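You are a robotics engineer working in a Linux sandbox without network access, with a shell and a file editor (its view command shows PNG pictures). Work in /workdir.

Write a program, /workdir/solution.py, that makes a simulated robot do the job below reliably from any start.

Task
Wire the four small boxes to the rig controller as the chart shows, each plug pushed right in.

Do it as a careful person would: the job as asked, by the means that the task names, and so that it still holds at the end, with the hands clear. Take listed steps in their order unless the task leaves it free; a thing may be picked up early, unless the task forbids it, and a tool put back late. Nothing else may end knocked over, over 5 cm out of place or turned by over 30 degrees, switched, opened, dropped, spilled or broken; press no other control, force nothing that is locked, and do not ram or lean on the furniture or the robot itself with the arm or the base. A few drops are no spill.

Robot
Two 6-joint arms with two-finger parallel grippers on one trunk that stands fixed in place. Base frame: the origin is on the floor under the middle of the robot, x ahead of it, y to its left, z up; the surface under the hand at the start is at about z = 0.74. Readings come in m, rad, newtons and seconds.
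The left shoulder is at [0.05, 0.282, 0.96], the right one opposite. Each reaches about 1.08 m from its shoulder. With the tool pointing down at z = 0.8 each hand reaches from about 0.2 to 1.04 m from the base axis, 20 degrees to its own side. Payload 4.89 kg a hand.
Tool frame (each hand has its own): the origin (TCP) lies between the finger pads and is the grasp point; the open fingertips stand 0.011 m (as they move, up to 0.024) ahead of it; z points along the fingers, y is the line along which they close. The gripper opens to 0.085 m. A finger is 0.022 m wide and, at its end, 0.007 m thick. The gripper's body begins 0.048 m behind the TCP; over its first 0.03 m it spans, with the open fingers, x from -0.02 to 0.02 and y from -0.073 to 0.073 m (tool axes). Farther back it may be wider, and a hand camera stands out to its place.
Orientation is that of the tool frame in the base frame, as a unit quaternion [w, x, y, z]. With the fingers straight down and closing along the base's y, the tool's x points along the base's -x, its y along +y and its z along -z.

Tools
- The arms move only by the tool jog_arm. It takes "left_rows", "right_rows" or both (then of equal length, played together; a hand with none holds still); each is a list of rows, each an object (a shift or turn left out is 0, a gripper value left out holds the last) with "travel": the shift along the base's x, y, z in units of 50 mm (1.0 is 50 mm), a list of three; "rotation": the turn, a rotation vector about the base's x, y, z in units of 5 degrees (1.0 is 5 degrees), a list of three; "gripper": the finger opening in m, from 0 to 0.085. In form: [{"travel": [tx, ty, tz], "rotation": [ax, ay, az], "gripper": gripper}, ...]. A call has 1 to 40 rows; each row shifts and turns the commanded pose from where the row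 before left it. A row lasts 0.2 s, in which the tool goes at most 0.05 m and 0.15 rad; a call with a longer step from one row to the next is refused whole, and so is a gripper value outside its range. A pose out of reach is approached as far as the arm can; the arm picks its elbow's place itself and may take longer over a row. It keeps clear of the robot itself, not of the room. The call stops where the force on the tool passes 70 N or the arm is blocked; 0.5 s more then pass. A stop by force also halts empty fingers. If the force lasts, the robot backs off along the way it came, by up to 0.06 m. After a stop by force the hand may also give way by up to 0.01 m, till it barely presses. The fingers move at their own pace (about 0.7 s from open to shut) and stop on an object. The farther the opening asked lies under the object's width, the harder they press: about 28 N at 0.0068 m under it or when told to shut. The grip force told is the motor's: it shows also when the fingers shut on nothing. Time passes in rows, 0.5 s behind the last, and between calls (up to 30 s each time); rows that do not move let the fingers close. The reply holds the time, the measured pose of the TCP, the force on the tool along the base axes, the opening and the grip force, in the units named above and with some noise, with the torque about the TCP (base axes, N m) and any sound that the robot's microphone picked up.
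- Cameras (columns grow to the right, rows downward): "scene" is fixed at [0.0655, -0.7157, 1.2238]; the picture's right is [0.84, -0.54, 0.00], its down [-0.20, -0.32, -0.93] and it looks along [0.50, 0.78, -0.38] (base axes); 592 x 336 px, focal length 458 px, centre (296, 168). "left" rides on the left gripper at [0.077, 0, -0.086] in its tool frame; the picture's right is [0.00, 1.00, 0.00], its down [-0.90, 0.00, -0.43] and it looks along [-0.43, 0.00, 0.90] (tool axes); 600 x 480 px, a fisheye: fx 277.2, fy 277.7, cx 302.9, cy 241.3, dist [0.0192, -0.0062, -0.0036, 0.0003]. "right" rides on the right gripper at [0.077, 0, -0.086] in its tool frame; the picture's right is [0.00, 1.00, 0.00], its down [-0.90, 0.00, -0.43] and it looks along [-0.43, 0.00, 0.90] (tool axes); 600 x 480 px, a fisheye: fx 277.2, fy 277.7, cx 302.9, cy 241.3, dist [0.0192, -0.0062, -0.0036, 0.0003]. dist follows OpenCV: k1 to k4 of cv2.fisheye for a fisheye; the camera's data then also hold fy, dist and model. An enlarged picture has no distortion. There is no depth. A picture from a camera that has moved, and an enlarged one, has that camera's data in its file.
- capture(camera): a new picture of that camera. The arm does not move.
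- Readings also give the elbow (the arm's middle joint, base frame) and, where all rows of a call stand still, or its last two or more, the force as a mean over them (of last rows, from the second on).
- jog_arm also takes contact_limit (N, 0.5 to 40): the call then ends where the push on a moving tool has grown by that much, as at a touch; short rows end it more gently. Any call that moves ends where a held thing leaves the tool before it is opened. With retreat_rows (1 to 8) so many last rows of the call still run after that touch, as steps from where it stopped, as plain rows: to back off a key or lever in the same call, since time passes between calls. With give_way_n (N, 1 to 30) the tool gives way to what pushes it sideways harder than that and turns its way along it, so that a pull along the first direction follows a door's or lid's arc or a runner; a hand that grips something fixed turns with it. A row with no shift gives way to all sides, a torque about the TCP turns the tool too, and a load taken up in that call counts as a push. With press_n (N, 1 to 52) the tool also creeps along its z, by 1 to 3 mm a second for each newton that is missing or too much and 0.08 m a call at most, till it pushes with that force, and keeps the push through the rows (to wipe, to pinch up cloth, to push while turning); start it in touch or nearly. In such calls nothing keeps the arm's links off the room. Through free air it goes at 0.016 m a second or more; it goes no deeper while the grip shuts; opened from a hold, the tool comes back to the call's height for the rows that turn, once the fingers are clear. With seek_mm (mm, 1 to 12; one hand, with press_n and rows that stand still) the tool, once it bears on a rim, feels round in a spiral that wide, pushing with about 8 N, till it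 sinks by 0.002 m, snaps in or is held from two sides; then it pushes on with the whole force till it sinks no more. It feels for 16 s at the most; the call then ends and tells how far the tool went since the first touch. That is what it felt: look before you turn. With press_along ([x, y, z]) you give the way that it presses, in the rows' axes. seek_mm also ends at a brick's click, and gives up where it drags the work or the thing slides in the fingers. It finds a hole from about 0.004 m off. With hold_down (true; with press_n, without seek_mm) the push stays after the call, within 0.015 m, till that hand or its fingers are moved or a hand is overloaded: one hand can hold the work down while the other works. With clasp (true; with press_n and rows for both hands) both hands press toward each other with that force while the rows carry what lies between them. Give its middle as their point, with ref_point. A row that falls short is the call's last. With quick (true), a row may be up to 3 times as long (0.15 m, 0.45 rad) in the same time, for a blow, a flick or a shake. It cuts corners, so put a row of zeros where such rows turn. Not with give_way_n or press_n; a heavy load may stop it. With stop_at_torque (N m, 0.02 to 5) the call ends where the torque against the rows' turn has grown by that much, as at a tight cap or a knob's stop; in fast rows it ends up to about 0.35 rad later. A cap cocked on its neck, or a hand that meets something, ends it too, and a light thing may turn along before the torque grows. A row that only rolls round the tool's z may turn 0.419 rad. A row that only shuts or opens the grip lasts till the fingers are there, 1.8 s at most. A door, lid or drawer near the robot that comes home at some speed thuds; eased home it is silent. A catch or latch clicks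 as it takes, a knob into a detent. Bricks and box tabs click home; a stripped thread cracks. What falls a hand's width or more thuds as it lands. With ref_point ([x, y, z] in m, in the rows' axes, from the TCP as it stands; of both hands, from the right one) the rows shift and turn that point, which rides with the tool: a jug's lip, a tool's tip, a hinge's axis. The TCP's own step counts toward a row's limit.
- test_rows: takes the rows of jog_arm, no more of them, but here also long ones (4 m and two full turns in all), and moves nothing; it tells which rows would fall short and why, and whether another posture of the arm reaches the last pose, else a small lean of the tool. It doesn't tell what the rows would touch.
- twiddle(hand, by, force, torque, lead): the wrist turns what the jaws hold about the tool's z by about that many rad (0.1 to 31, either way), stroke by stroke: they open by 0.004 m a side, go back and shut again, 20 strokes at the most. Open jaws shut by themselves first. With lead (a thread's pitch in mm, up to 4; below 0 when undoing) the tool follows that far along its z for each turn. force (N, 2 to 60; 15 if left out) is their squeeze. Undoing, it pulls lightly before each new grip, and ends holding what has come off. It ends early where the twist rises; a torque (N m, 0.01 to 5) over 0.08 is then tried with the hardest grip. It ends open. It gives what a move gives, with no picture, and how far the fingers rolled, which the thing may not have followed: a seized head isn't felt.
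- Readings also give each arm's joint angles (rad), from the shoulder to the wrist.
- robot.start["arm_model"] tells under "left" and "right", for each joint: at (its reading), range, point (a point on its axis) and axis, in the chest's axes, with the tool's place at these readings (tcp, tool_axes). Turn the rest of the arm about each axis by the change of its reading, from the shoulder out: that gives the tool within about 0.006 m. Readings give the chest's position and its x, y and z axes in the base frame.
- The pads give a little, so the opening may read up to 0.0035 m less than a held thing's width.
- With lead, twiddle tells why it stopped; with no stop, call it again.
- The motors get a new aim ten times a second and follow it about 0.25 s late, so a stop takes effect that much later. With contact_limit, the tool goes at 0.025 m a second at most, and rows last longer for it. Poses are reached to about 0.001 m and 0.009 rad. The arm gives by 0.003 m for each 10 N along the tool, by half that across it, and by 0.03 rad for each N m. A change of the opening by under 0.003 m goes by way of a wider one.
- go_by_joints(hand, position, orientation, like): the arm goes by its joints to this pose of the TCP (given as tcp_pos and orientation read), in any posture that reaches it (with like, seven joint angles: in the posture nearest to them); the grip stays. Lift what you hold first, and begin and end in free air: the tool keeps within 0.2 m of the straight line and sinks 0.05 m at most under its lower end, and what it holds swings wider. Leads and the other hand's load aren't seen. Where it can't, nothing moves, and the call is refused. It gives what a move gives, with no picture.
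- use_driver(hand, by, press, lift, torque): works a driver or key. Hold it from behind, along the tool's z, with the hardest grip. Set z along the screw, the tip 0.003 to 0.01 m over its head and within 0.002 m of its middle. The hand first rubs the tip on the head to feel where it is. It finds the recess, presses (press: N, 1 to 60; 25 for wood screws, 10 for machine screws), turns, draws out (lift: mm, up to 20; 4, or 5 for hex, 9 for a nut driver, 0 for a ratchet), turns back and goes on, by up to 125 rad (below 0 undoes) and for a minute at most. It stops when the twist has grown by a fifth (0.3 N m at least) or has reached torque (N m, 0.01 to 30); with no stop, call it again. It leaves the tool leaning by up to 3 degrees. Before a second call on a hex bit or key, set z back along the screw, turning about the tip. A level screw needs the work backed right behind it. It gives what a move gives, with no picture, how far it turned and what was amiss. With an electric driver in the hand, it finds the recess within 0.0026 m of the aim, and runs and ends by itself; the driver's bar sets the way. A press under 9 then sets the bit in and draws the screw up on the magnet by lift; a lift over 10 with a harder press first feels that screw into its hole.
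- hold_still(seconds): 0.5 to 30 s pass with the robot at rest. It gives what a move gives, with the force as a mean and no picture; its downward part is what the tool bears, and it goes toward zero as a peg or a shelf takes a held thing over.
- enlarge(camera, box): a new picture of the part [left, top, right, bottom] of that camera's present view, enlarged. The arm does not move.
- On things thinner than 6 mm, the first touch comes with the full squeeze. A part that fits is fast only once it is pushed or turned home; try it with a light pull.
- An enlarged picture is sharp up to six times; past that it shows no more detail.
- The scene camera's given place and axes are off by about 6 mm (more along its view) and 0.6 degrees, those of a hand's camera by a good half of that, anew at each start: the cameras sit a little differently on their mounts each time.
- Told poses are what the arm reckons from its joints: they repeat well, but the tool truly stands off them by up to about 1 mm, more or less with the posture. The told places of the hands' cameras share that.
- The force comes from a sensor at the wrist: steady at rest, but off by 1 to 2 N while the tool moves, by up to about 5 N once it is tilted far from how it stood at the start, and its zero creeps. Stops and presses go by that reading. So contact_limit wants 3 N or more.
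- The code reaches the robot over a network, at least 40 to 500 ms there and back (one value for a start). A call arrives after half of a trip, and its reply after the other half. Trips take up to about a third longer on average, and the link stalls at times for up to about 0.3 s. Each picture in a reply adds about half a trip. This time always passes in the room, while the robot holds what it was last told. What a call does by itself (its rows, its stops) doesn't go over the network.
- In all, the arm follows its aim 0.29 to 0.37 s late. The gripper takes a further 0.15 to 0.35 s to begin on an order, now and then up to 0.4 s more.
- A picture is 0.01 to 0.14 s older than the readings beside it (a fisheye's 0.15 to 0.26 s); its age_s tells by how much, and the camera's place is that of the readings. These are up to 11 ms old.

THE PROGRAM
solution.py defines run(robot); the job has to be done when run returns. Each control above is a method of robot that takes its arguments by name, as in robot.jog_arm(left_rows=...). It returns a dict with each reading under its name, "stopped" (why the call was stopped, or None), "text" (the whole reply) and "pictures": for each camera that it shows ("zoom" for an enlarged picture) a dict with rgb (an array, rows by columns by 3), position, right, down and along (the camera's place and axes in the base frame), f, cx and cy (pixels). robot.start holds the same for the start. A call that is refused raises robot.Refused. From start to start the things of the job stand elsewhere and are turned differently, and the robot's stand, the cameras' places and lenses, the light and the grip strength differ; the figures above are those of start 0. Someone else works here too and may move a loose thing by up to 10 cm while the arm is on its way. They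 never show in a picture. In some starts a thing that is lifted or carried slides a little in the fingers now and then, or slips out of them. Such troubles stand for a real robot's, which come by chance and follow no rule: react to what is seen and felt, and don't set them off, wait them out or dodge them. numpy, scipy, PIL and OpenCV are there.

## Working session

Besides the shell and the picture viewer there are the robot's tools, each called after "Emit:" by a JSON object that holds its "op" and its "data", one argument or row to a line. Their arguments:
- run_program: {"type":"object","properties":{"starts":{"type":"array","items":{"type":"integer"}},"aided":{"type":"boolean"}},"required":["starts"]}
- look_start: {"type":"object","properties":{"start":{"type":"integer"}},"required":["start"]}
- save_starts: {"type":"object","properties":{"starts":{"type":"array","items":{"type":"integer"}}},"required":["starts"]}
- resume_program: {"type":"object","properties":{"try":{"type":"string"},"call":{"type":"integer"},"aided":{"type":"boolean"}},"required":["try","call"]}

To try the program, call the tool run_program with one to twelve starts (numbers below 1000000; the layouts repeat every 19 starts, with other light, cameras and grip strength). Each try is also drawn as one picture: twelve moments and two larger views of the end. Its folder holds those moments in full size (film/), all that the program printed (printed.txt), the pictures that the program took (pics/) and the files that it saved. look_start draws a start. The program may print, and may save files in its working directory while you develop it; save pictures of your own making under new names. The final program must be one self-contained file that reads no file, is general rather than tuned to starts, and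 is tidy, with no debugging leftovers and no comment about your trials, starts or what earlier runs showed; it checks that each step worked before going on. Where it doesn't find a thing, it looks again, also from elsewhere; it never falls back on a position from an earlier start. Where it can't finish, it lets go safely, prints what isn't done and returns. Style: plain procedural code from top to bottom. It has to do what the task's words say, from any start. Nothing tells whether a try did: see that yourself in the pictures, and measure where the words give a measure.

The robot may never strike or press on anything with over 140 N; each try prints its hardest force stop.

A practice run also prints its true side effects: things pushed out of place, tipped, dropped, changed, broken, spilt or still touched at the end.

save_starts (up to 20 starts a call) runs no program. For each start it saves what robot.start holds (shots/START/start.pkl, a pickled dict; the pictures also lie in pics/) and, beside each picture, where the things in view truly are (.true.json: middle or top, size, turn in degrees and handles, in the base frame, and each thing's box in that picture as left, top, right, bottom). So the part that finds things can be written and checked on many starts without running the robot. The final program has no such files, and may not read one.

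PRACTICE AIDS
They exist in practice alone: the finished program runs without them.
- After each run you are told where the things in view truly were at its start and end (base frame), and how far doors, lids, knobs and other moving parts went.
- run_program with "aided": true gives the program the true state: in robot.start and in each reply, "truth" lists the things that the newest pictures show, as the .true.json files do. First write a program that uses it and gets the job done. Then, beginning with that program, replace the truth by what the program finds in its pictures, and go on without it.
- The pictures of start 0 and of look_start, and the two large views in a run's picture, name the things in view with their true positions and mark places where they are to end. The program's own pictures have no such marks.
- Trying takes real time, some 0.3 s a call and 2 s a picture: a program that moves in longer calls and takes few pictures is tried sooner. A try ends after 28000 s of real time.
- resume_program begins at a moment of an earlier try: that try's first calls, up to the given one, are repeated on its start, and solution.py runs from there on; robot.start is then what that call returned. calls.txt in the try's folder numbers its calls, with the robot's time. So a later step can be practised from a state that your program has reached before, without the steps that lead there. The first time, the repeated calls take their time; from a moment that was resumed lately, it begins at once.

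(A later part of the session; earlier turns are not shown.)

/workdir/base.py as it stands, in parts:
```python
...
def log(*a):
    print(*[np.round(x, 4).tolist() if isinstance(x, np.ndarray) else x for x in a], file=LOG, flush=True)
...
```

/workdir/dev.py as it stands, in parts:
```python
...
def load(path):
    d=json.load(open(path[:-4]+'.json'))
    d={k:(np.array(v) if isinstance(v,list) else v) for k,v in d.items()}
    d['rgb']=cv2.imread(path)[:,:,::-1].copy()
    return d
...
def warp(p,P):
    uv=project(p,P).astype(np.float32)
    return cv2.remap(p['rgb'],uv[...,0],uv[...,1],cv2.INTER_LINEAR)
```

View /workdir/v/a.png

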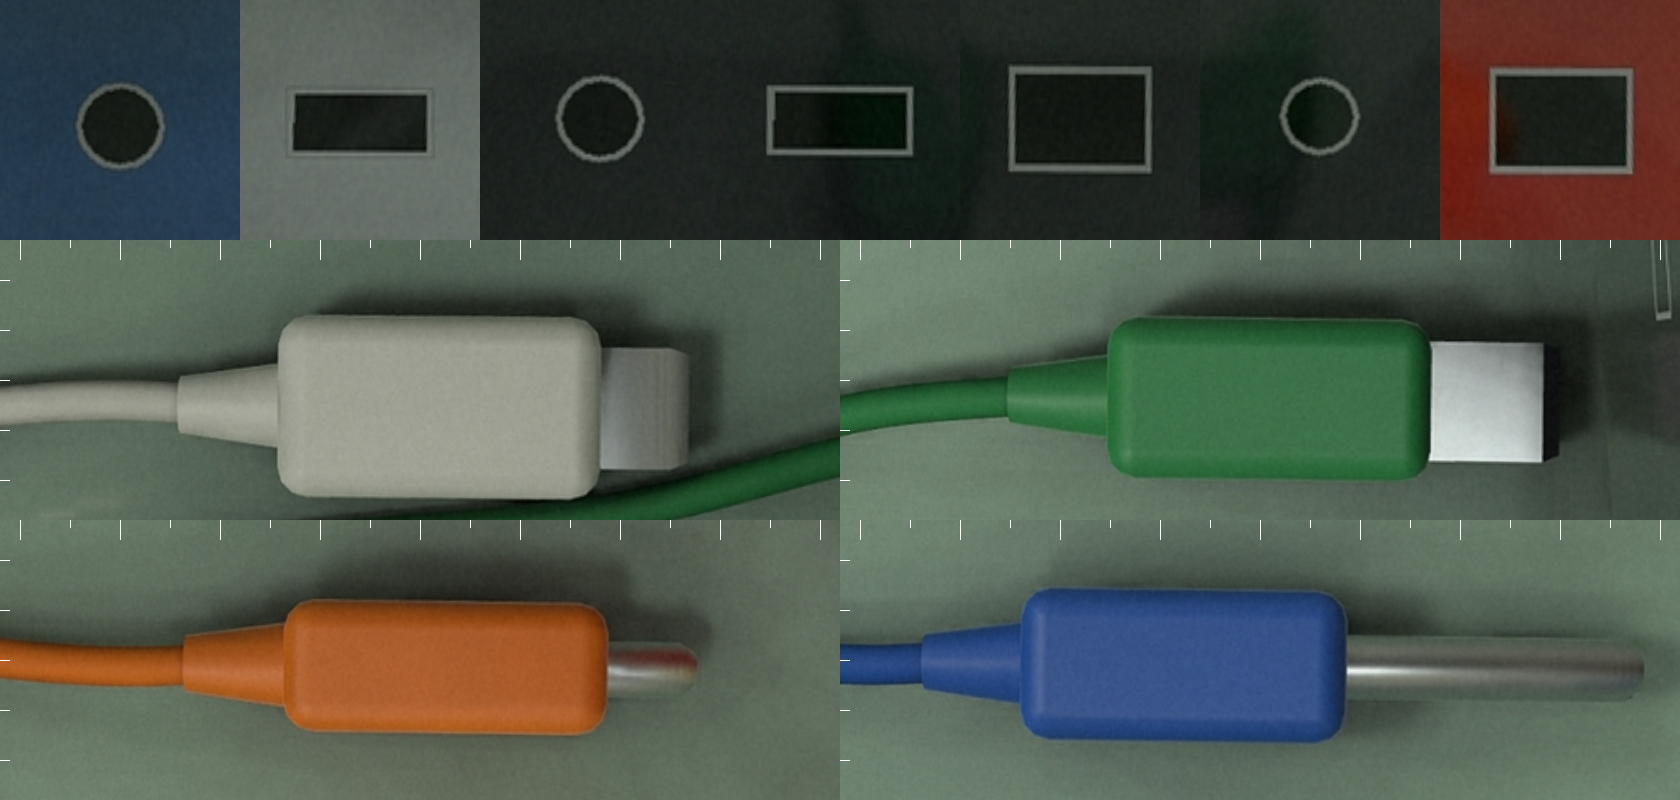

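```bash
cd /workdir
cat > vis.py <<'EOF'
import cv2
import numpy as np
from scipy.optimize import least_squares
from scipy.spatial.transform import Rotation

TABLE_Z = 0.74
UP = np.array([0.0, 0.0, 1.0])
SOCKET_HEIGHT = 0.040
SOCKETS = {"FORCE": 0.2555, "CAMERA": 0.178, "B": 0.06, "C": 0.02, "D": -0.02, "F": -0.10, "GRIPPER": -0.178, "STOP": -0.2555}


def heading(yaw):
    return np.array([np.cos(yaw), np.sin(yaw), 0.0])


def leftward(yaw):
    return np.array([-np.sin(yaw), np.cos(yaw), 0.0])


def project(pic, points):
    c = (np.asarray(points) - pic["position"]) @ np.array([pic["right"], pic["down"], pic["along"]]).T
    if pic.get("model") == "fisheye":
        radius = np.maximum(np.hypot(c[..., 0], c[..., 1]), 1e-9)
        angle = np.arctan2(radius, c[..., 2])
        scale = angle * np.polyval([*pic["dist"][::-1], 1.0], angle ** 2) / radius
    else:
        scale = 1.0 / np.maximum(c[..., 2], 1e-6)
    return np.stack([pic["cx"] + pic["f"] * c[..., 0] * scale,
                     pic["cy"] + pic.get("fy", pic["f"]) * c[..., 1] * scale], axis=-1)


def sample(image, pixels, outside=0.0):
    pixels = np.asarray(pixels, np.float32)
    return cv2.remap(image, pixels[..., 0], pixels[..., 1], cv2.INTER_LINEAR, borderValue=(outside,) * 4)


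def log_colours(pic, blur=0.7):
    return np.log(cv2.GaussianBlur(pic["rgb"].astype(np.float32), (0, 0), blur) + 8.0)


def table_colour(pic):
    x, y = np.meshgrid(np.arange(0.33, 0.52, 0.004), np.arange(-0.25, 0.25, 0.004))
    seen = sample(log_colours(pic), project(pic, np.dstack([x, y, np.full_like(x, TABLE_Z)])))
    return np.median(seen[seen[..., 1] > 3.5], axis=0)


def find_rig_roughly(pics):
    across, height = [g.ravel() for g in np.meshgrid(np.linspace(-0.025, 0.025, 5), [0.004, 0.012, 0.025, 0.06])]
    maps = []
    for pic in pics:
        r, g, b = np.moveaxis(log_colours(pic) - table_colour(pic), -1, 0)
        lit = np.maximum(np.maximum(r, g), b) > -1.3
        maps.append({"FORCE": np.clip((b - r - 0.25) / 0.3, 0, 1) * lit,
                     "GRIPPER": np.clip((r - g - 0.6) / 0.3, 0, 1) * lit,
                     "STOP": np.clip((g - b - 0.5) / 0.3, 0, 1) * (r - g < 0.7) * lit})

    def score(x, y, yaw):
        ahead = np.stack([np.cos(yaw), np.sin(yaw), 0 * yaw], -1)[:, None]
        left = np.stack([-np.sin(yaw), np.cos(yaw), 0 * yaw], -1)[:, None]
        middle = np.stack([x, y, np.full_like(x, TABLE_Z)], -1)[:, None]
        total = []
        for name in maps[0]:
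            foot = middle + (SOCKETS[name] + across[:, None]) * left
            face, before = foot + height[:, None] * UP, foot[:, :10] - height[:10, None] * ahead
            total.append(np.mean([sample(m[name].astype(np.float32), project(pic, face)).mean(1)
                                  - sample(m[name].astype(np.float32), project(pic, before)).mean(1)
                                  for pic, m in zip(pics, maps)], axis=0))
        return np.mean(total, axis=0)

    best = np.array([0.58, 0.0, 0.0])
    for span, count in (((0.22, 0.3, 0.24), (38, 51, 13)), ((0.014, 0.014, 0.04), (15, 15, 17))):
        grid = np.meshgrid(*[c + np.linspace(-s, s, n) for c, s, n in zip(best, span, count)])
        grid = np.array([g.ravel() for g in grid])
        scores = score(*grid)
        best = grid[:, scores.argmax()]
    return best, scores.max()
EOF
python3 -c "
from dev import load
import glob,time
from vis import *
for s in [1,2,4,5,6,9,11,12,14,15,16,18]:
    fs=sorted(glob.glob(f'runs/005_start{s}/pics/*.png'))[3:]
    t=time.time()
    a=find_rig_roughly([load(f) for f in fs[:2]]); t=time.time()-t
    b=find_rig_roughly([load(f) for f in fs[2:]])
    print(s,a[0].round(3),round(a[1],2),b[0].round(3),round(b[1],2),round(t,1), np.exp(table_colour(load(fs[0]))).round(), np.exp(table_colour(load(fs[1]))).round())
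"
```

```text
1 [0.574 0.012 0.   ] 0.7 [0.576 0.012 0.   ] 0.68 0.5 [185. 201. 178.] [184. 196. 167.]
2 [ 0.626  0.066 -0.01 ] 0.62 [ 0.626  0.066 -0.005] 0.62 0.4 [159. 174. 150.] [155. 175. 160.]
4 [0.526 0.062 0.   ] 0.54 [0.524 0.064 0.005] 0.48 0.4 [157. 180. 172.] [116. 139. 133.]
5 [0.479 0.062 0.   ] 0.62 [0.477 0.064 0.01 ] 0.58 0.4 [109. 126. 108.] [104. 119. 102.]
6 [ 0.475  0.066 -0.005] 0.49 [ 0.475  0.066 -0.005] 0.42 0.4 [153. 166. 139.] [117. 125. 109.]
9 [0.626 0.062 0.005] 0.65 [0.628 0.06  0.   ] 0.73 0.5 [148. 175. 156.] [118. 141. 126.]
11 [ 0.526 -0.088 -0.005] 0.58 [ 0.526 -0.092 -0.005] 0.58 0.4 [130. 155. 139.] [118. 143. 127.]
12 [ 0.576  0.114 -0.005] 0.61 [0.574 0.114 0.   ] 0.72 0.4 [142. 170. 157.] [134. 151. 132.]
14 [ 0.628 -0.034  0.   ] 0.56 [ 0.626 -0.036  0.01 ] 0.56 0.4 [159. 183. 164.] [136. 159. 139.]
15 [0.526 0.012 0.   ] 0.6 [0.526 0.016 0.005] 0.63 0.4 [145. 159. 138.] [135. 152. 135.]
16 [0.522 0.068 0.   ] 0.64 [0.523 0.068 0.   ] 0.54 0.4 [163. 182. 163.] [153. 172. 154.]
18 [0.578 0.018 0.   ] 0.77 [0.578 0.018 0.   ] 0.78 0.4 [138. 163. 147.] [120. 137. 119.]
```

```bash
cd /workdir; cat >> vis.py <<'EOF'


LEADS = {
    "blue": {"ends": ("FORCE", "B"), "width": 0.015, "height": 0.015, "pin": 0.030, "rim": (0.0081,)},
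    "white": {"ends": ("CAMERA", "C"), "width": 0.018, "height": 0.012, "pin": 0.009, "rim": (0.0138, 0.0063)},
    "green": {"ends": ("D", "GRIPPER"), "width": 0.016, "height": 0.014, "pin": 0.013, "rim": (0.0136, 0.0097)},
    "orange": {"ends": ("F", "STOP"), "width": 0.013, "height": 0.013, "pin": 0.0095, "rim": (0.0072,)},
}
BODY = 0.032


def socket_place(rig, name):
    return rig[:3] + SOCKETS[name] * leftward(rig[3])


def find_socket(pic, guess, yaw, rim, reach):
    step = 0.00015
    half = int((max(rim) / 2 + 0.0015) / step)
    ticks = np.arange(-half - int(reach / step), half + int(reach / step) + 1) * step
    across, height = np.meshgrid(ticks, ticks)
    face = guess + across[..., None] * leftward(yaw) + height[..., None] * UP
    seen = sample(log_colours(pic).mean(2), project(pic, face), 4.0)
    a, h = np.meshgrid(*[np.arange(-half, half + 1) * step] * 2)
    out = np.hypot(a, h) - rim[0] / 2 if len(rim) == 1 else np.maximum(abs(a) - rim[0] / 2, abs(h) - rim[1] / 2)
    near = (abs(out) < 0.0014).astype(np.float32)
    best = (-1.0, None)
    for panel in (0.0, 0.4, 1.0):
        model = cv2.GaussianBlur(np.where(abs(out) < 0.0003, 1.0, panel * (out > 0)).astype(np.float32), (0, 0), 1.2)
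        match = np.nan_to_num(cv2.matchTemplate(seen, model, cv2.TM_CCOEFF_NORMED, mask=near), posinf=0, neginf=0)
        row, col = np.unravel_index(match.argmax(), match.shape)
        if match[row, col] > best[0]:
            best = (match[row, col], face[row + half, col + half])
    return best
EOF
cat > aided.py <<'EOF'

LOG = open("log.txt", "w")
def log(*a):
    print(*[np.round(x, 4).tolist() if isinstance(x, np.ndarray) else x for x in a], file=LOG, flush=True)
S = {}
TILT = np.radians(12)
def pose(hand):
    r = S["r"]
    w, x, y, z = r[hand + "_orientation"]
    return np.array(r[hand + "_tcp_pos"], float), Rotation.from_quat([x, y, z, w]).as_matrix()
def tool_axes(yaw, tilt=TILT):
    return Rotation.from_euler("ZY", [yaw, -tilt]).as_matrix() @ np.diag([-1.0, 1.0, -1.0])
def note(tag, hand, r):
    S["r"] = r
    extra = [l[:70] for l in r["text"].split("\n") if not l.startswith(("left", "right", "chest", "t:"))]
    if tag: log("   ", tag, r["t"], r[hand + "_tcp_pos"], "F", r[hand + "_force"], "open", r[hand + "_opening"], r[hand + "_grasp_force"], extra)
    return r
def move(robot, hand, stops, step=0.04, turn=0.12, grip=None, tag="", **k):
    p0, R0 = pose(hand)
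    rows = []
    for p1, R1 in stops:
        d = np.asarray(p1) - p0
        w = Rotation.from_matrix(R1 @ R0.T).as_rotvec()
        n = max(1, int(np.ceil(np.linalg.norm(d) / step)), int(np.ceil(np.linalg.norm(w) / turn)))
        row = {"travel": (d / n / 0.05).tolist(), "rotation": (np.degrees(w) / n / 5).tolist()}
        if grip is not None: row["gripper"] = grip
        rows += [row] * n
        p0, R0 = np.asarray(p1), R1
    for i in range(0, len(rows), 40):
        r = note(tag, hand, robot.jog_arm(**{hand + "_rows": rows[i:i + 40]}, **k))
        if r["stopped"]:
            if not tag: note("STOP", hand, r)
            break
    return r
def grip(robot, hand, w, tag=""):
    return note(tag, hand, robot.jog_arm(**{hand + "_rows": [{"gripper": w}]}))
def look_at(robot, hand, point, size):
    pic = dict(robot.start["pictures"][hand])
    S0 = S["r"]; S["r"] = robot.start; p0, R0 = pose(hand); S["r"] = S0
    p, R = pose(hand)
    M = R @ R0.T
    pic["position"] = p + M @ (pic["position"] - p0)
    for k in ("right", "down", "along"): pic[k] = M @ pic[k]
    u, v = project(pic, point)
    u, v = np.clip(u, size / 2, 600 - size / 2), np.clip(v, size / 2, 480 - size / 2)
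    return robot.enlarge(camera=hand, box=[int(u - size / 2), int(v - size / 2), int(u + size / 2), int(v + size / 2)])["pictures"]["zoom"]
def truth(robot, hand):
    out = {}
    for x in robot.capture(camera=hand)["truth"]:
        if "plug" in x["name"]:
            col = x["name"].split()[0]; yaw = np.radians(x["yaw"] + 90)
            out.setdefault(col, []).append((np.array(x["centre"]) + heading(yaw) * (0.005 - LEADS[col]["pin"] / 2), yaw, x))
    return out
def measure_rig(robot, hand, rough):
    rig = np.array([rough[0], rough[1], TABLE_Z + SOCKET_HEIGHT, rough[2]])
    side = 1 if hand == "left" else -1
    views = []
    for u in (0.20 * side, 0.07 * side):
        move(robot, hand, [(rig[:3] + u * leftward(rig[3]) - 0.045 * heading(rig[3]) + 0.085 * UP, tool_axes(rig[3], np.radians(20)))])
        note("", hand, robot.hold_still(seconds=0.5))
        for col, lead in LEADS.items():
            for n in lead["ends"]:
                if SOCKETS[n] * side > 0 and abs(SOCKETS[n] - u) < 0.145:
                    pic = look_at(robot, hand, socket_place(rig, n), 100)
                    q, P = find_socket(pic, socket_place(rig, n), rig[3], lead["rim"], 0.012)
                    log("socket", n, round(float(q), 2), P - socket_place(rig, n))
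                    if q > 0.6: views.append((pic, n, project(pic, P)))
    fit = least_squares(lambda r: np.concatenate([(project(p, socket_place(r, n)) - uv) / p["f"] * 200 for p, n, uv in views]), rig, loss="soft_l1")
    log("rig", hand, fit.x, fit.fun.round(2))
    return fit.x
def park(robot, hand):
    p, R = pose(hand)
    move(robot, hand, [([p[0], p[1], max(p[2], 0.9)], R), ([0.42, 0.45 if hand == "left" else -0.45, 1.0], tool_axes(0, 0))])
def run(robot):
    S["r"] = robot.start
    pics = []
    for h, s in (("left", 1), ("right", -1)):
        move(robot, h, [([0.42, s * 0.17 + 0.02, 0.98], tool_axes(0, 0))])
    rough, q = find_rig_roughly([robot.capture(camera=h)["pictures"][h] for h in ("left", "right")])
    log("rough", rough, q)
    park(robot, "right")
    for hand, cols in (("left", ("blue", "white")), ("right", ("orange", "green"))):
        rig = measure_rig(robot, hand, rough)
        ahead = heading(rig[3])
        for col in cols:
            lead = LEADS[col]
            for k in (0, 1):
                move(robot, hand, [(socket_place(rig, lead["ends"][0]) / 2 + socket_place(rig, lead["ends"][1]) / 2 - 0.08 * ahead + 0.16 * UP, tool_axes(0, 0))])
                t = truth(robot, hand)
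                log("state", " | ".join("%s %s %s %s %s" % (c[:2], (np.round((P - rig[:3]) * 1000)).astype(int).tolist(), round(np.degrees(y)), x["tilt"], x["foot_top_z"]) for c in t for P, y, x in t[c]))
                ps = sorted(t[col], key=lambda a: -a[0][1])
                i = k if hand == "left" else 1 - k
                if k == 0: P, yaw, x = ps[i]
                else: P, yaw, x = min(ps, key=lambda a: a[0][2])
                name = lead["ends"][i]
                log(col, "->", name)
                R = tool_axes(yaw)
                off = lambda y: -0.003 * heading(y) - 0.017 * tool_axes(y)[:, 2]
                G = P + off(yaw); G[2] = TABLE_Z + 0.0262
                move(robot, hand, [(G + 0.075 * UP, R)], grip=lead["width"] + 0.014)
                robot.capture(camera=hand)
                move(robot, hand, [(G, R)], step=0.01, contact_limit=8, tag="down")
                look_at(robot, hand, P, 160)
                grip(robot, hand, 0.0, "shut")
                hold = R.T @ (P - pose(hand)[0])
                R1 = tool_axes(rig[3])
                goal = socket_place(rig, name) - ahead * (lead["pin"] + BODY / 2) - R1 @ (hold * [1, 0, 1])
                pre = goal - 0.012 * ahead
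                up = G + 0.055 * UP
                move(robot, hand, [(up, R), ([pre[0], pre[1], up[2]], R1), (pre, R1)], step=0.015, turn=0.08, tag="pre")
                note("", hand, robot.hold_still(seconds=0.5))
                look_at(robot, hand, pre + R1 @ hold + 0.015 * ahead, 160)
                move(robot, hand, [(goal - 0.003 * ahead, R1)], step=0.005)
                r = note("seek", hand, robot.jog_arm(**{hand + "_rows": [{}] * 3}, press_n=20, seek_mm=5, press_along=ahead.tolist()))
                log("    off goal", (pose(hand)[0] - goal - lead["pin"] * ahead) * 1000)
                look_at(robot, hand, pose(hand)[0] + R1 @ hold + 0.015 * ahead, 160)
                grip(robot, hand, lead["width"] + 0.008)
                p, R = pose(hand)
                move(robot, hand, [(p - 0.07 * R[:, 2], R)], step=0.02)
        move(robot, hand, [(rig[:3] + [-0.08, 0.14 if hand == "left" else -0.14, 0.16], tool_axes(0, 0))])
        t = truth(robot, hand)
        log("state", " | ".join("%s %s %s %s %s" % (c[:2], (np.round((P - rig[:3]) * 1000)).astype(int).tolist(), round(np.degrees(y)), x["tilt"], x["foot_top_z"]) for c in t for P, y, x in t[c]))
        park(robot, hand)
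EOF
cat vis.py aided.py > solution.py
```

```text
(no output)
```

Emit:
{"op": "run_program", "data": {
  "starts": [0,12],
  "aided": true
}}

```text
start 0: the program did not end by itself; ended at 75 s after 53 calls; force stops 0; side effects: the physics blew up; wr blue lead is still touched; wr white lead is still touched; wr green lead is still touched; wr orange lead is still touched; pressed on stand with the arm or base; picture: runs/006_start0/film.png
truly, at the start (base frame, m): blue lead middle [0.334, 0.149, 0.743]; blue plug middle [0.393, 0.248, 0.747], turned -52.0 degrees; blue plug middle [0.445, 0.182, 0.747], turned -52.0 degrees; white lead middle [0.305, 0.072, 0.744]; white plug middle [0.404, 0.114, 0.746], turned -89.0 degrees; white plug middle [0.403, 0.03, 0.746], turned -92.0 degrees; green lead middle [0.388, -0.026, 0.743]; green plug middle [0.484, -0.061, 0.747], turned -94.0 degrees; green plug middle [0.49, 0.023, 0.747], turned -94.0 degrees; orange lead middle [0.369, -0.135, 0.743]; orange plug middle [0.427, -0.224, 0.746], turned -123.0 degrees; orange plug middle [0.473, -0.154, 0.746], turned -123.0 degrees; wiring chart middle [0.782, 0.079, 0.873], turned -96.0 degrees; diffuser ring middle [0.448, -0.4, 0.746], turned -90.0 degrees; sensor barrel middle [0.448, -0.48, 0.761], turned -90.0 degrees; green light board middle [0.342, -0.402, 0.76], turned -90.0 degrees

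start 12: the program ran to its end; ended at 265 s after 151 calls; force stops 0; side effects: none; picture: runs/006_start12/film.png
truly, at the start (base frame, m): blue lead middle [0.297, 0.234, 0.742]; blue plug middle [0.399, 0.289, 0.747], turned -83.0 degrees; blue plug middle [0.41, 0.205, 0.748], turned -83.0 degrees; white lead middle [0.409, 0.208, 0.743]; white plug middle [0.506, 0.27, 0.746], turned -99.0 degrees; white plug middle [0.494, 0.187, 0.746], turned -99.0 degrees; green lead middle [0.397, 0.043, 0.743]; green plug middle [0.496, 0.0, 0.747], turned -90.0 degrees; green plug middle [0.496, 0.084, 0.747], turned -91.0 degrees; orange lead middle [0.359, -0.026, 0.744]; orange plug middle [0.465, -0.039, 0.746], turned -73.0 degrees; orange plug middle [0.441, 0.042, 0.747], turned -74.0 degrees; wiring chart middle [0.809, 0.174, 0.873], turned -89.0 degrees; diffuser ring middle [0.498, -0.3, 0.746], turned -90.0 degrees; green light board middle [0.392, -0.302, 0.76], turned -90.0 degrees
truly, at the end (base frame, m): blue lead middle [0.488, 0.258, 0.792]; blue plug middle [0.565, 0.37, 0.78], turned -89.0 degrees; blue plug middle [0.565, 0.175, 0.78], turned -89.0 degrees; white lead middle [0.463, 0.226, 0.754]; white plug middle [0.556, 0.293, 0.781], turned -90.0 degrees; white plug middle [0.547, 0.217, 0.746], turned -93.0 degrees; green lead middle [0.466, 0.019, 0.76]; green plug middle [0.556, -0.062, 0.78], turned -91.0 degrees; green plug middle [0.558, 0.095, 0.781], turned -90.0 degrees; orange lead middle [0.477, 0.076, 0.767]; orange plug middle [0.532, -0.028, 0.746], turned -133.0 degrees; orange plug middle [0.555, 0.095, 0.747], turned -140.0 degrees; red light board middle [0.392, -0.398, 0.76], turned -90.0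 degrees; camera module middle [0.383, -0.475, 0.751], turned -85.0 degrees; blue light board middle [0.392, -0.35, 0.76], turned -90.0 degrees; sensor barrel middle [0.498, -0.38, 0.761], turned -90.0 degrees
```

```bash
cd /workdir; cut -c1-260 runs/006_start0/log.txt; cat runs/006_start0/printed.txt | tail -5; tail -3 runs/006_start0/calls.txt; echo; grep -v socket runs/006_start12/log.txt | cut -c1-330
```

```text
rough [0.5285, 0.016, -0.005] 0.764219
socket FORCE 0.91 [-0.0, -0.0009, -0.0048]
socket B 0.89 [-0.0, -0.0087, -0.0055]
socket CAMERA 0.98 [-0.0, -0.0037, -0.0052]
socket B 0.9 [-0.0, -0.0031, -0.0039]
socket CAMERA 0.99 [0.0, 0.0009, -0.0036]
socket C 0.92 [-0.0, -0.0045, -0.0039]
rig left [0.5234, 0.0132, 0.7807, -0.0032] [0.21, 0.06, 0.11, 0.82, -0.02, 0.47, -0.11, -0.32, -0.05, -0.67, -0.14, -0.27]
state bl [-138, 229, -34] 38 90 [0.74, 0.755] | bl [-86, 163, -34] 38 90 [0.74, 0.755] | wh [-119, 101, -35] 1 89 [0.74, 0.753] | wh [-120, 17, -35] -2 90 [0.74, 0.752] | gr [-41, -74, -34] -4 90 [0.74, 0.754] | gr [-35, 10, -34] -4 90 [0.74, 0.754] | or [-96,
blue -> FORCE
    down 20.8 [0.3797, 0.2379, 0.7661] F [-0.1, 0.4, 0.5] open 0.0294 0.0 []
    shut 22.5 [0.3796, 0.238, 0.7662] F [-0.3, -0.2, 0.2] open 0.0154 27.9 []
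    pre 26.2 [0.4597, 0.269, 0.8003] F [0.0, -0.2, 0.5] open 0.0154 27.4 []
    seek 35.0 [0.4961, 0.2699, 0.8001] F [-2.8, -0.2, -0.3] open 0.0147 27.7 ['the left tool went since the first touch: [0.0139, 0.0002, 0.0006]', 'stopped in row 3 (left hand): it sank and bears again, or is held from']
    off goal [-5.4218, 1.0847, 0.1686]
state bl [-21, 257, -1] 0 89 [0.772, 0.788] | bl [-76, 171, -34] -11 90 [0.74, 0.755] | wh [-118, 105, -35] -10 90 [0.74, 0.752] | wh [-120, 17, -35] -2 90 [0.74, 0.752] | gr [-41, -74, -34] -4 90 [0.74, 0.754] | gr [-35, 10, -34] -4 90 [0.74, 0.754] | or [-96
blue -> B
    down 44.8 [0.441, 0.1852, 0.7658] F [0.3, -0.9, 0.8] open 0.0288 0.0 []
    shut 46.4 [0.4409, 0.1851, 0.7659] F [0.2, -0.4, 1.3] open 0.0154 27.6 []
    pre 50.0 [0.4595, 0.0735, 0.7992] F [0.1, -0.5, 0.5] open 0.0154 28.1 []
    seek 56.3 [0.4913, 0.0743, 0.7996] F [-0.2, 0.5, -0.5] open 0.0147 28.1 ['the left tool went since the first touch: [0.0178, 0.0001, 0.0002]', 'stopped in row 3 (left hand): it sank and bears again, or is held from']
    off goal [-9.9072, 0.9848, -0.0314]
state bl [-21, 257, -1] 0 90 [0.772, 0.788] | bl [-26, 62, -1] 0 90 [0.772, 0.788] | wh [-118, 105, -35] -10 90 [0.74, 0.752] | wh [-120, 17, -35] -2 90 [0.74, 0.752] | gr [-41, -74, -34] -4 90 [0.74, 0.754] | gr [-35, 10, -34] -4 90 [0.74, 0.754] | or [-96, -
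white -> CAMERA
    down 66.1 [0.3995, 0.1188, 0.7667] F [2.3, -1.9, 3.4] open 0.032 1.1 []
    shut 71.9 [0.3989, 0.1188, 0.7677] F [1.8, -1.8, 7.1] open 0.0192 28.0 []
    pre 75.1 [0.3394, 0.7232, 0.3492] F [820120.8, 1185151.9, -6127987.3] open 0.0 81.8 ['the left upper arm leant on something, up to 317748 N', 'stopped in row 1: the simulation cannot go on; the commanded pose is n']
51 66.2 s enlarge
52 71.9 s jog_arm
53 75.1 s jog_arm

rough [0.5761, 0.114, 0.0] 0.6259764
rig left [0.5685, 0.1144, 0.7798, -0.0009] [0.56, -0.01, 0.12, -0.24, -0.01, -0.07, -0.25, 0.12, -0.2, 0.2, -0.16, -0.01]
state bl [-179, 173, -33] 7 90 [0.74, 0.755] | bl [-168, 89, -32] 7 90 [0.74, 0.755] | wh [-62, 156, -34] -9 90 [0.74, 0.752] | wh [-74, 73, -34] -9 90 [0.74, 0.752] | gr [-74, -114, -33] 0 90 [0.74, 0.754] | gr [-74, -30, -33] -1 90 [0.74, 0.754] | or [-103, -153, -34] 17 90 [0.74, 0.753] | or [-127, -72, -33] 16 90 [0.74, 0.75
blue -> FORCE
    down 27.5 [0.3823, 0.2872, 0.7668] F [-0.4, -1.0, 0.1] open 0.0293 0.0 []
    shut 29.7 [0.3823, 0.2873, 0.7668] F [-0.3, -0.4, -0.1] open 0.0151 38.8 []
    pre 33.9 [0.5039, 0.37, 0.7999] F [-1.0, -0.6, 0.5] open 0.0151 39.3 []
    seek 45.5 [0.5486, 0.37, 0.8003] F [-2.4, -0.3, 1.0] open 0.0148 39.1 ['the left tool went since the first touch: [0.0164, 0.0003, 0.001]', 'stopped in row 3 (left hand): it sank and bears again, or is held from']
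    off goal [2.6336, 0.104, 0.6782]
state bl [-14, 256, 0] 0 89 [0.772, 0.788] | bl [-152, 109, -33] -43 90 [0.74, 0.755] | wh [-62, 156, -34] -9 90 [0.74, 0.752] | wh [-74, 73, -34] -8 90 [0.74, 0.752] | gr [-74, -114, -33] 0 90 [0.74, 0.754] | gr [-74, -30, -33] -1 90 [0.74, 0.754] | or [-103, -153, -34] 17 90 [0.74, 0.753] | or [-127, -72, -33] 16 90 [0.74, 0.7
blue -> B
    down 58.4 [0.4116, 0.229, 0.767] F [0.2, -0.8, -0.4] open 0.0287 0.0 []
    shut 60.4 [0.4115, 0.2289, 0.767] F [0.1, -0.8, -0.9] open 0.0151 38.7 []
    pre 64.6 [0.503, 0.1743, 0.7997] F [-0.7, -0.5, 0.4] open 0.0148 38.3 []
    seek 77.4 [0.5475, 0.1745, 0.8006] F [-2.7, -0.8, -0.4] open 0.0148 39.4 ['the left tool went since the first touch: [0.0097, 0.0002, 0.0013]', 'stopped in row 3 (left hand): it sank and bears again, or is held from']
    off goal [2.1879, 0.1035, 0.7782]
state bl [-14, 256, 0] 0 90 [0.772, 0.788] | bl [-15, 61, 0] 0 89 [0.772, 0.788] | wh [-62, 156, -34] -8 90 [0.74, 0.752] | wh [-74, 73, -34] -8 90 [0.74, 0.752] | gr [-74, -114, -33] 0 90 [0.74, 0.754] | gr [-74, -30, -33] -1 90 [0.74, 0.754] | or [-103, -153, -34] 17 90 [0.74, 0.753] | or [-127, -72, -33] 16 90 [0.74, 0.753]
white -> CAMERA
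    down 89.5 [0.4995, 0.2701, 0.7654] F [-1.3, -0.9, -0.3] open 0.0316 0.0 []
    shut 91.8 [0.4996, 0.2699, 0.7661] F [-0.5, -2.0, 2.0] open 0.0183 39.1 []
    pre 94.5 [0.5246, 0.293, 0.7997] F [-0.7, -0.8, -0.1] open 0.018 38.7 []
    seek 102.2 [0.5509, 0.2925, 0.8017] F [-1.9, -0.6, 0.4] open 0.018 39.1 ['the left tool went since the first touch: [0.0084, 0.0005, 0.0025]', 'heard: snap', 'stopped in row 3 (left hand): it sank and bears again, or is held from']
    off goal [5.0458, 0.1039, 1.7782]
state bl [-14, 256, 0] 0 90 [0.772, 0.788] | bl [-15, 61, 0] 0 90 [0.772, 0.788] | wh [-12, 179, 1] 0 87 [0.774, 0.788] | wh [-69, 75, -34] -28 90 [0.74, 0.752] | gr [-74, -114, -33] 0 90 [0.74, 0.754] | gr [-74, -30, -33] -1 90 [0.74, 0.754] | or [-103, -153, -34] 17 90 [0.74, 0.753] | or [-127, -72, -33] 16 90 [0.74, 0.753]
white -> C
    down 114.7 [0.4941, 0.1931, 0.7664] F [-0.6, -1.3, -1.1] open 0.0316 0.0 []
    shut 116.8 [0.494, 0.1931, 0.7664] F [-0.5, -1.7, -1.3] open 0.018 38.7 []
    pre 120.3 [0.5219, 0.1431, 0.802] F [-13.8, 27.3, 10.9] open 0.018 38.5 []
    seek 125.7 [0.5265, 0.1567, 0.8077] F [-7.9, -0.4, 1.0] open 0.018 38.7 ['the left tool went since the first touch: [-0.0024, 0.0166, 0.0079]']
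    off goal [-19.663, 22.3042, 7.4782]
state bl [-14, 255, 0] 1 90 [0.772, 0.788] | bl [-14, 60, 0] 1 90 [0.77, 0.79] | wh [-12, 179, 1] 0 88 [0.774, 0.788] | wh [-21, 103, -34] -3 90 [0.74, 0.752] | gr [-74, -114, -33] 0 90 [0.74, 0.754] | gr [-74, -30, -33] -1 90 [0.74, 0.754] | or [-103, -153, -34] 17 90 [0.74, 0.753] | or [-127, -72, -33] 16 90 [0.74, 0.753]
rig right [0.574, 0.1172, 0.7773, 0.0009] [0.02, -0.19, 0.21, -0.34, -0.35, -0.03, -0.13, 0.03, 0.35, 0.34, -0.1, 0.19]
state bl [-19, 253, 3] 1 90 [0.772, 0.788] | bl [-19, 58, 3] 1 90 [0.77, 0.79] | wh [-17, 176, 4] 0 88 [0.774, 0.788] | wh [-26, 100, -31] -3 90 [0.74, 0.752] | gr [-79, -117, -30] 0 90 [0.74, 0.754] | gr [-79, -33, -30] -1 90 [0.74, 0.754] | or [-109, -156, -31] 17 90 [0.74, 0.753] | or [-133, -75, -30] 16 90 [0.74, 0.753]
orange -> STOP
    down 154.9 [0.4596, -0.0409, 0.766] F [-1.1, -0.1, 0.5] open 0.0275 0.0 []
    shut 157.0 [0.4595, -0.0411, 0.7663] F [-0.9, -0.2, 0.4] open 0.0133 39.0 []
    pre 161.0 [0.5307, -0.1377, 0.7968] F [-0.7, 0.4, 0.0] open 0.0133 38.1 []
    seek 169.3 [0.5521, -0.1392, 0.8007] F [-2.8, 0.2, 0.0] open 0.0128 38.9 ['the right tool went since the first touch: [0.0094, -0.001, 0.0031]', 'heard: snap', 'stopped in row 3 (right hand): it sank and bears again, or is held fro']
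    off goal [0.0396, -0.8521, 3.1047]
state bl [-19, 253, 3] 1 90 [0.772, 0.788] | bl [-19, 58, 3] 1 90 [0.77, 0.79] | wh [-17, 176, 4] 0 88 [0.774, 0.788] | wh [-26, 100, -31] -3 90 [0.74, 0.752] | gr [-79, -117, -30] 0 90 [0.74, 0.754] | gr [-79, -33, -30] -1 90 [0.74, 0.754] | or [-17, -257, 4] 0 88 [0.773, 0.788] | or [-125, -82, -30] 53 89 [0.74, 0.754]
orange -> F
    down 182.4 [0.4457, 0.0297, 0.7659] F [-0.1, 0.1, 0.1] open 0.0267 0.0 []
    shut 184.5 [0.4458, 0.0299, 0.7664] F [-0.1, 0.2, 0.4] open 0.0128 39.0 []
    pre 189.1 [0.5302, 0.0166, 0.7966] F [-1.3, -0.4, 0.2] open 0.0133 38.6 []
    seek 198.9 [0.5511, 0.0158, 0.8017] F [-3.2, 0.5, 0.5] open 0.0128 38.8 ['the right tool went since the first touch: [0.0098, -0.0019, 0.0051]', 'heard: snap', 'stopped in row 3 (right hand): it sank and bears again, or is held fro']
    off goal [-0.6986, -1.352, 5.0047]
state bl [-19, 253, 3] 1 90 [0.772, 0.788] | bl [-19, 58, 3] 1 90 [0.77, 0.79] | wh [-17, 176, 4] 0 88 [0.774, 0.788] | wh [-26, 100, -31] -3 90 [0.74, 0.752] | gr [-79, -117, -30] 0 90 [0.74, 0.754] | gr [-79, -33, -30] -1 90 [0.74, 0.754] | or [-17, -257, 4] 0 88 [0.773, 0.788] | or [-18, -102, 4] 0 87 [0.773, 0.789]
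green -> GRIPPER
    down 210.9 [0.4877, 0.0002, 0.7667] F [-1.0, -0.3, 0.3] open 0.0296 0.0 []
    shut 213.2 [0.4878, 0.0003, 0.7667] F [-0.8, 0.2, 0.3] open 0.0159 38.4 []
    pre 216.4 [0.526, -0.0611, 0.7974] F [-1.6, 0.7, 0.5] open 0.0159 39.7 []
    seek 226.2 [0.5492, -0.0617, 0.8007] F [2.0, 0.0, -0.7] open 0.0159 39.0 ['the right tool went since the first touch: [0.0113, -0.0013, 0.0036]', 'stopped in row 3 (right hand): it sank and bears again, or is held fro']
    off goal [-2.216, -0.8516, 3.7047]
state bl [-19, 253, 3] 1 90 [0.772, 0.788] | bl [-19, 58, 3] 1 90 [0.77, 0.79] | wh [-17, 176, 4] 0 88 [0.774, 0.788] | wh [-26, 100, -31] -3 90 [0.74, 0.752] | gr [-19, -179, 4] -2 89 [0.773, 0.788] | gr [-74, -39, -30] 29 90 [0.74, 0.754] | or [-86, -92, -2] -42 23 [0.749, 0.802] | or [-83, -81, 41] 4 37 [0.792, 0.844]
green -> D
    down 239.2 [0.4942, 0.0753, 0.7661] F [-0.8, 0.0, 0.4] open 0.0299 0.1 []
    shut 241.5 [0.4943, 0.0754, 0.7663] F [-0.8, -0.1, 0.4] open 0.0159 39.2 []
    pre 245.0 [0.5263, 0.096, 0.7968] F [-0.9, -0.3, 0.1] open 0.0159 39.0 []
    seek 255.2 [0.5522, 0.0955, 0.8007] F [-3.5, -0.8, 0.2] open 0.0159 38.8 ['the right tool went since the first touch: [0.0138, -0.0018, 0.0042]', 'heard: snap', 'stopped in row 3 (right hand): it sank and bears again, or is held fro']
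    off goal [0.3281, -1.6521, 4.1047]
state bl [-19, 253, 3] 1 90 [0.772, 0.788] | bl [-19, 58, 3] 1 90 [0.77, 0.79] | wh [-17, 176, 4] 0 88 [0.774, 0.788] | wh [-26, 100, -31] -3 90 [0.74, 0.752] | gr [-19, -179, 3] -1 89 [0.773, 0.788] | gr [-17, -22, 4] 0 88 [0.773, 0.789] | or [-42, -145, -31] -43 90 [0.74, 0.753] | or [-19, -22, -30] -50 90 [0.74, 0.754]
```

View /workdir/runs/006_start12/film.png

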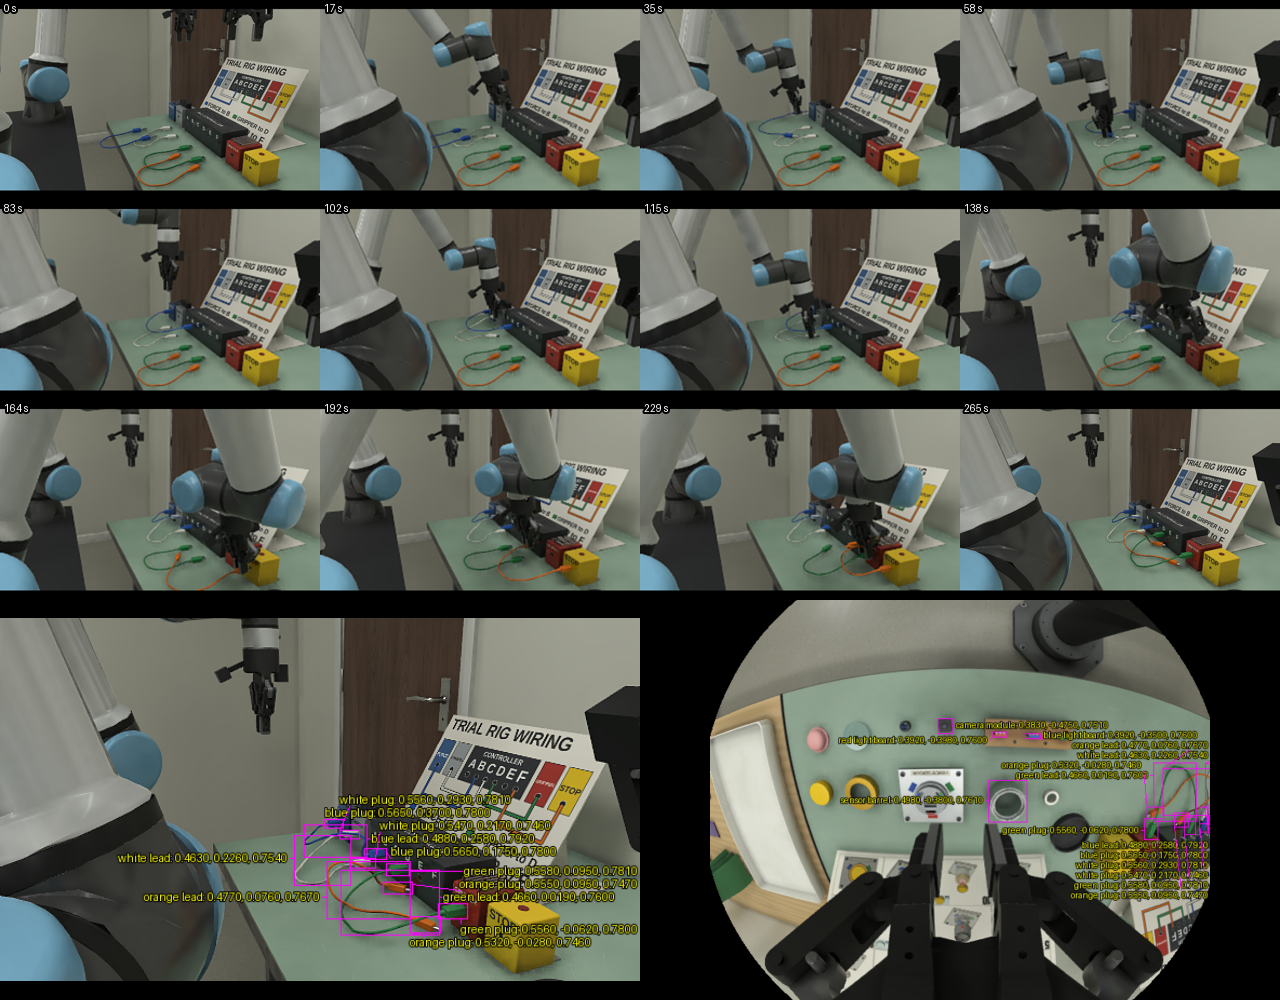

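```bash
cd /workdir
ls runs/006_start0/pics/*.png | tail -8 | xargs -n1 basename | tr '\n' ' '; ls runs/006_start12/pics/*t.png | xargs -n1 basename | tr '\n' ' '
python3 - <<'EOF'
from dev import *
def top(f,x0,y0):
    p=load(f)
    yy,xx=np.meshgrid(y0+np.arange(0.2,-0.2,-0.0009)[:444],x0+np.arange(0.04,-0.3,-0.0009)[:377])
    a=warp(p,np.stack([xx,yy,xx*0+0.755],-1)).copy(); cv2.putText(a,f[5:].replace('pics/',''),(3,14),0,0.45,(255,0,255),1); return a
A=sorted(glob.glob('runs/006_start0/pics/*left.png')); B=sorted(glob.glob('runs/006_start12/pics/*left.png')); C=sorted(glob.glob('runs/006_start12/pics/*right.png'))
z=cv2.resize(cv2.imread(sorted(glob.glob('runs/006_start0/pics/*zoom.png'))[-1])[:,:,::-1],(444,377))
ims=[top(A[4],.5235,.16),top(A[6],.5235,.16),top(A[7],.5235,.16),z]+[top(B[i],.5735,.26) for i in (4,6,8,10)]+[top(C[i],.5735,-.02) for i in (4,6,8,10)]
cv2.imwrite('v/a.png',np.vstack([np.hstack(ims[k:k+4]) for k in (0,4,8)])[:,:,::-1])
EOF
```

```text
037_left.png 040_left.png 042_zoom.png 047_zoom.png 051_zoom.png 056_left.png 058_left.png 061_zoom.png 000_left.png 000_right.png 003_left.png 004_right.png 020_left.png 023_left.png 040_left.png 042_left.png 059_left.png 061_left.png 078_left.png 080_left.png 096_left.png 111_right.png 113_right.png 129_right.png 131_right.png 147_right.png 149_right.png 164_right.png 166_right.png 181_right.png 
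```

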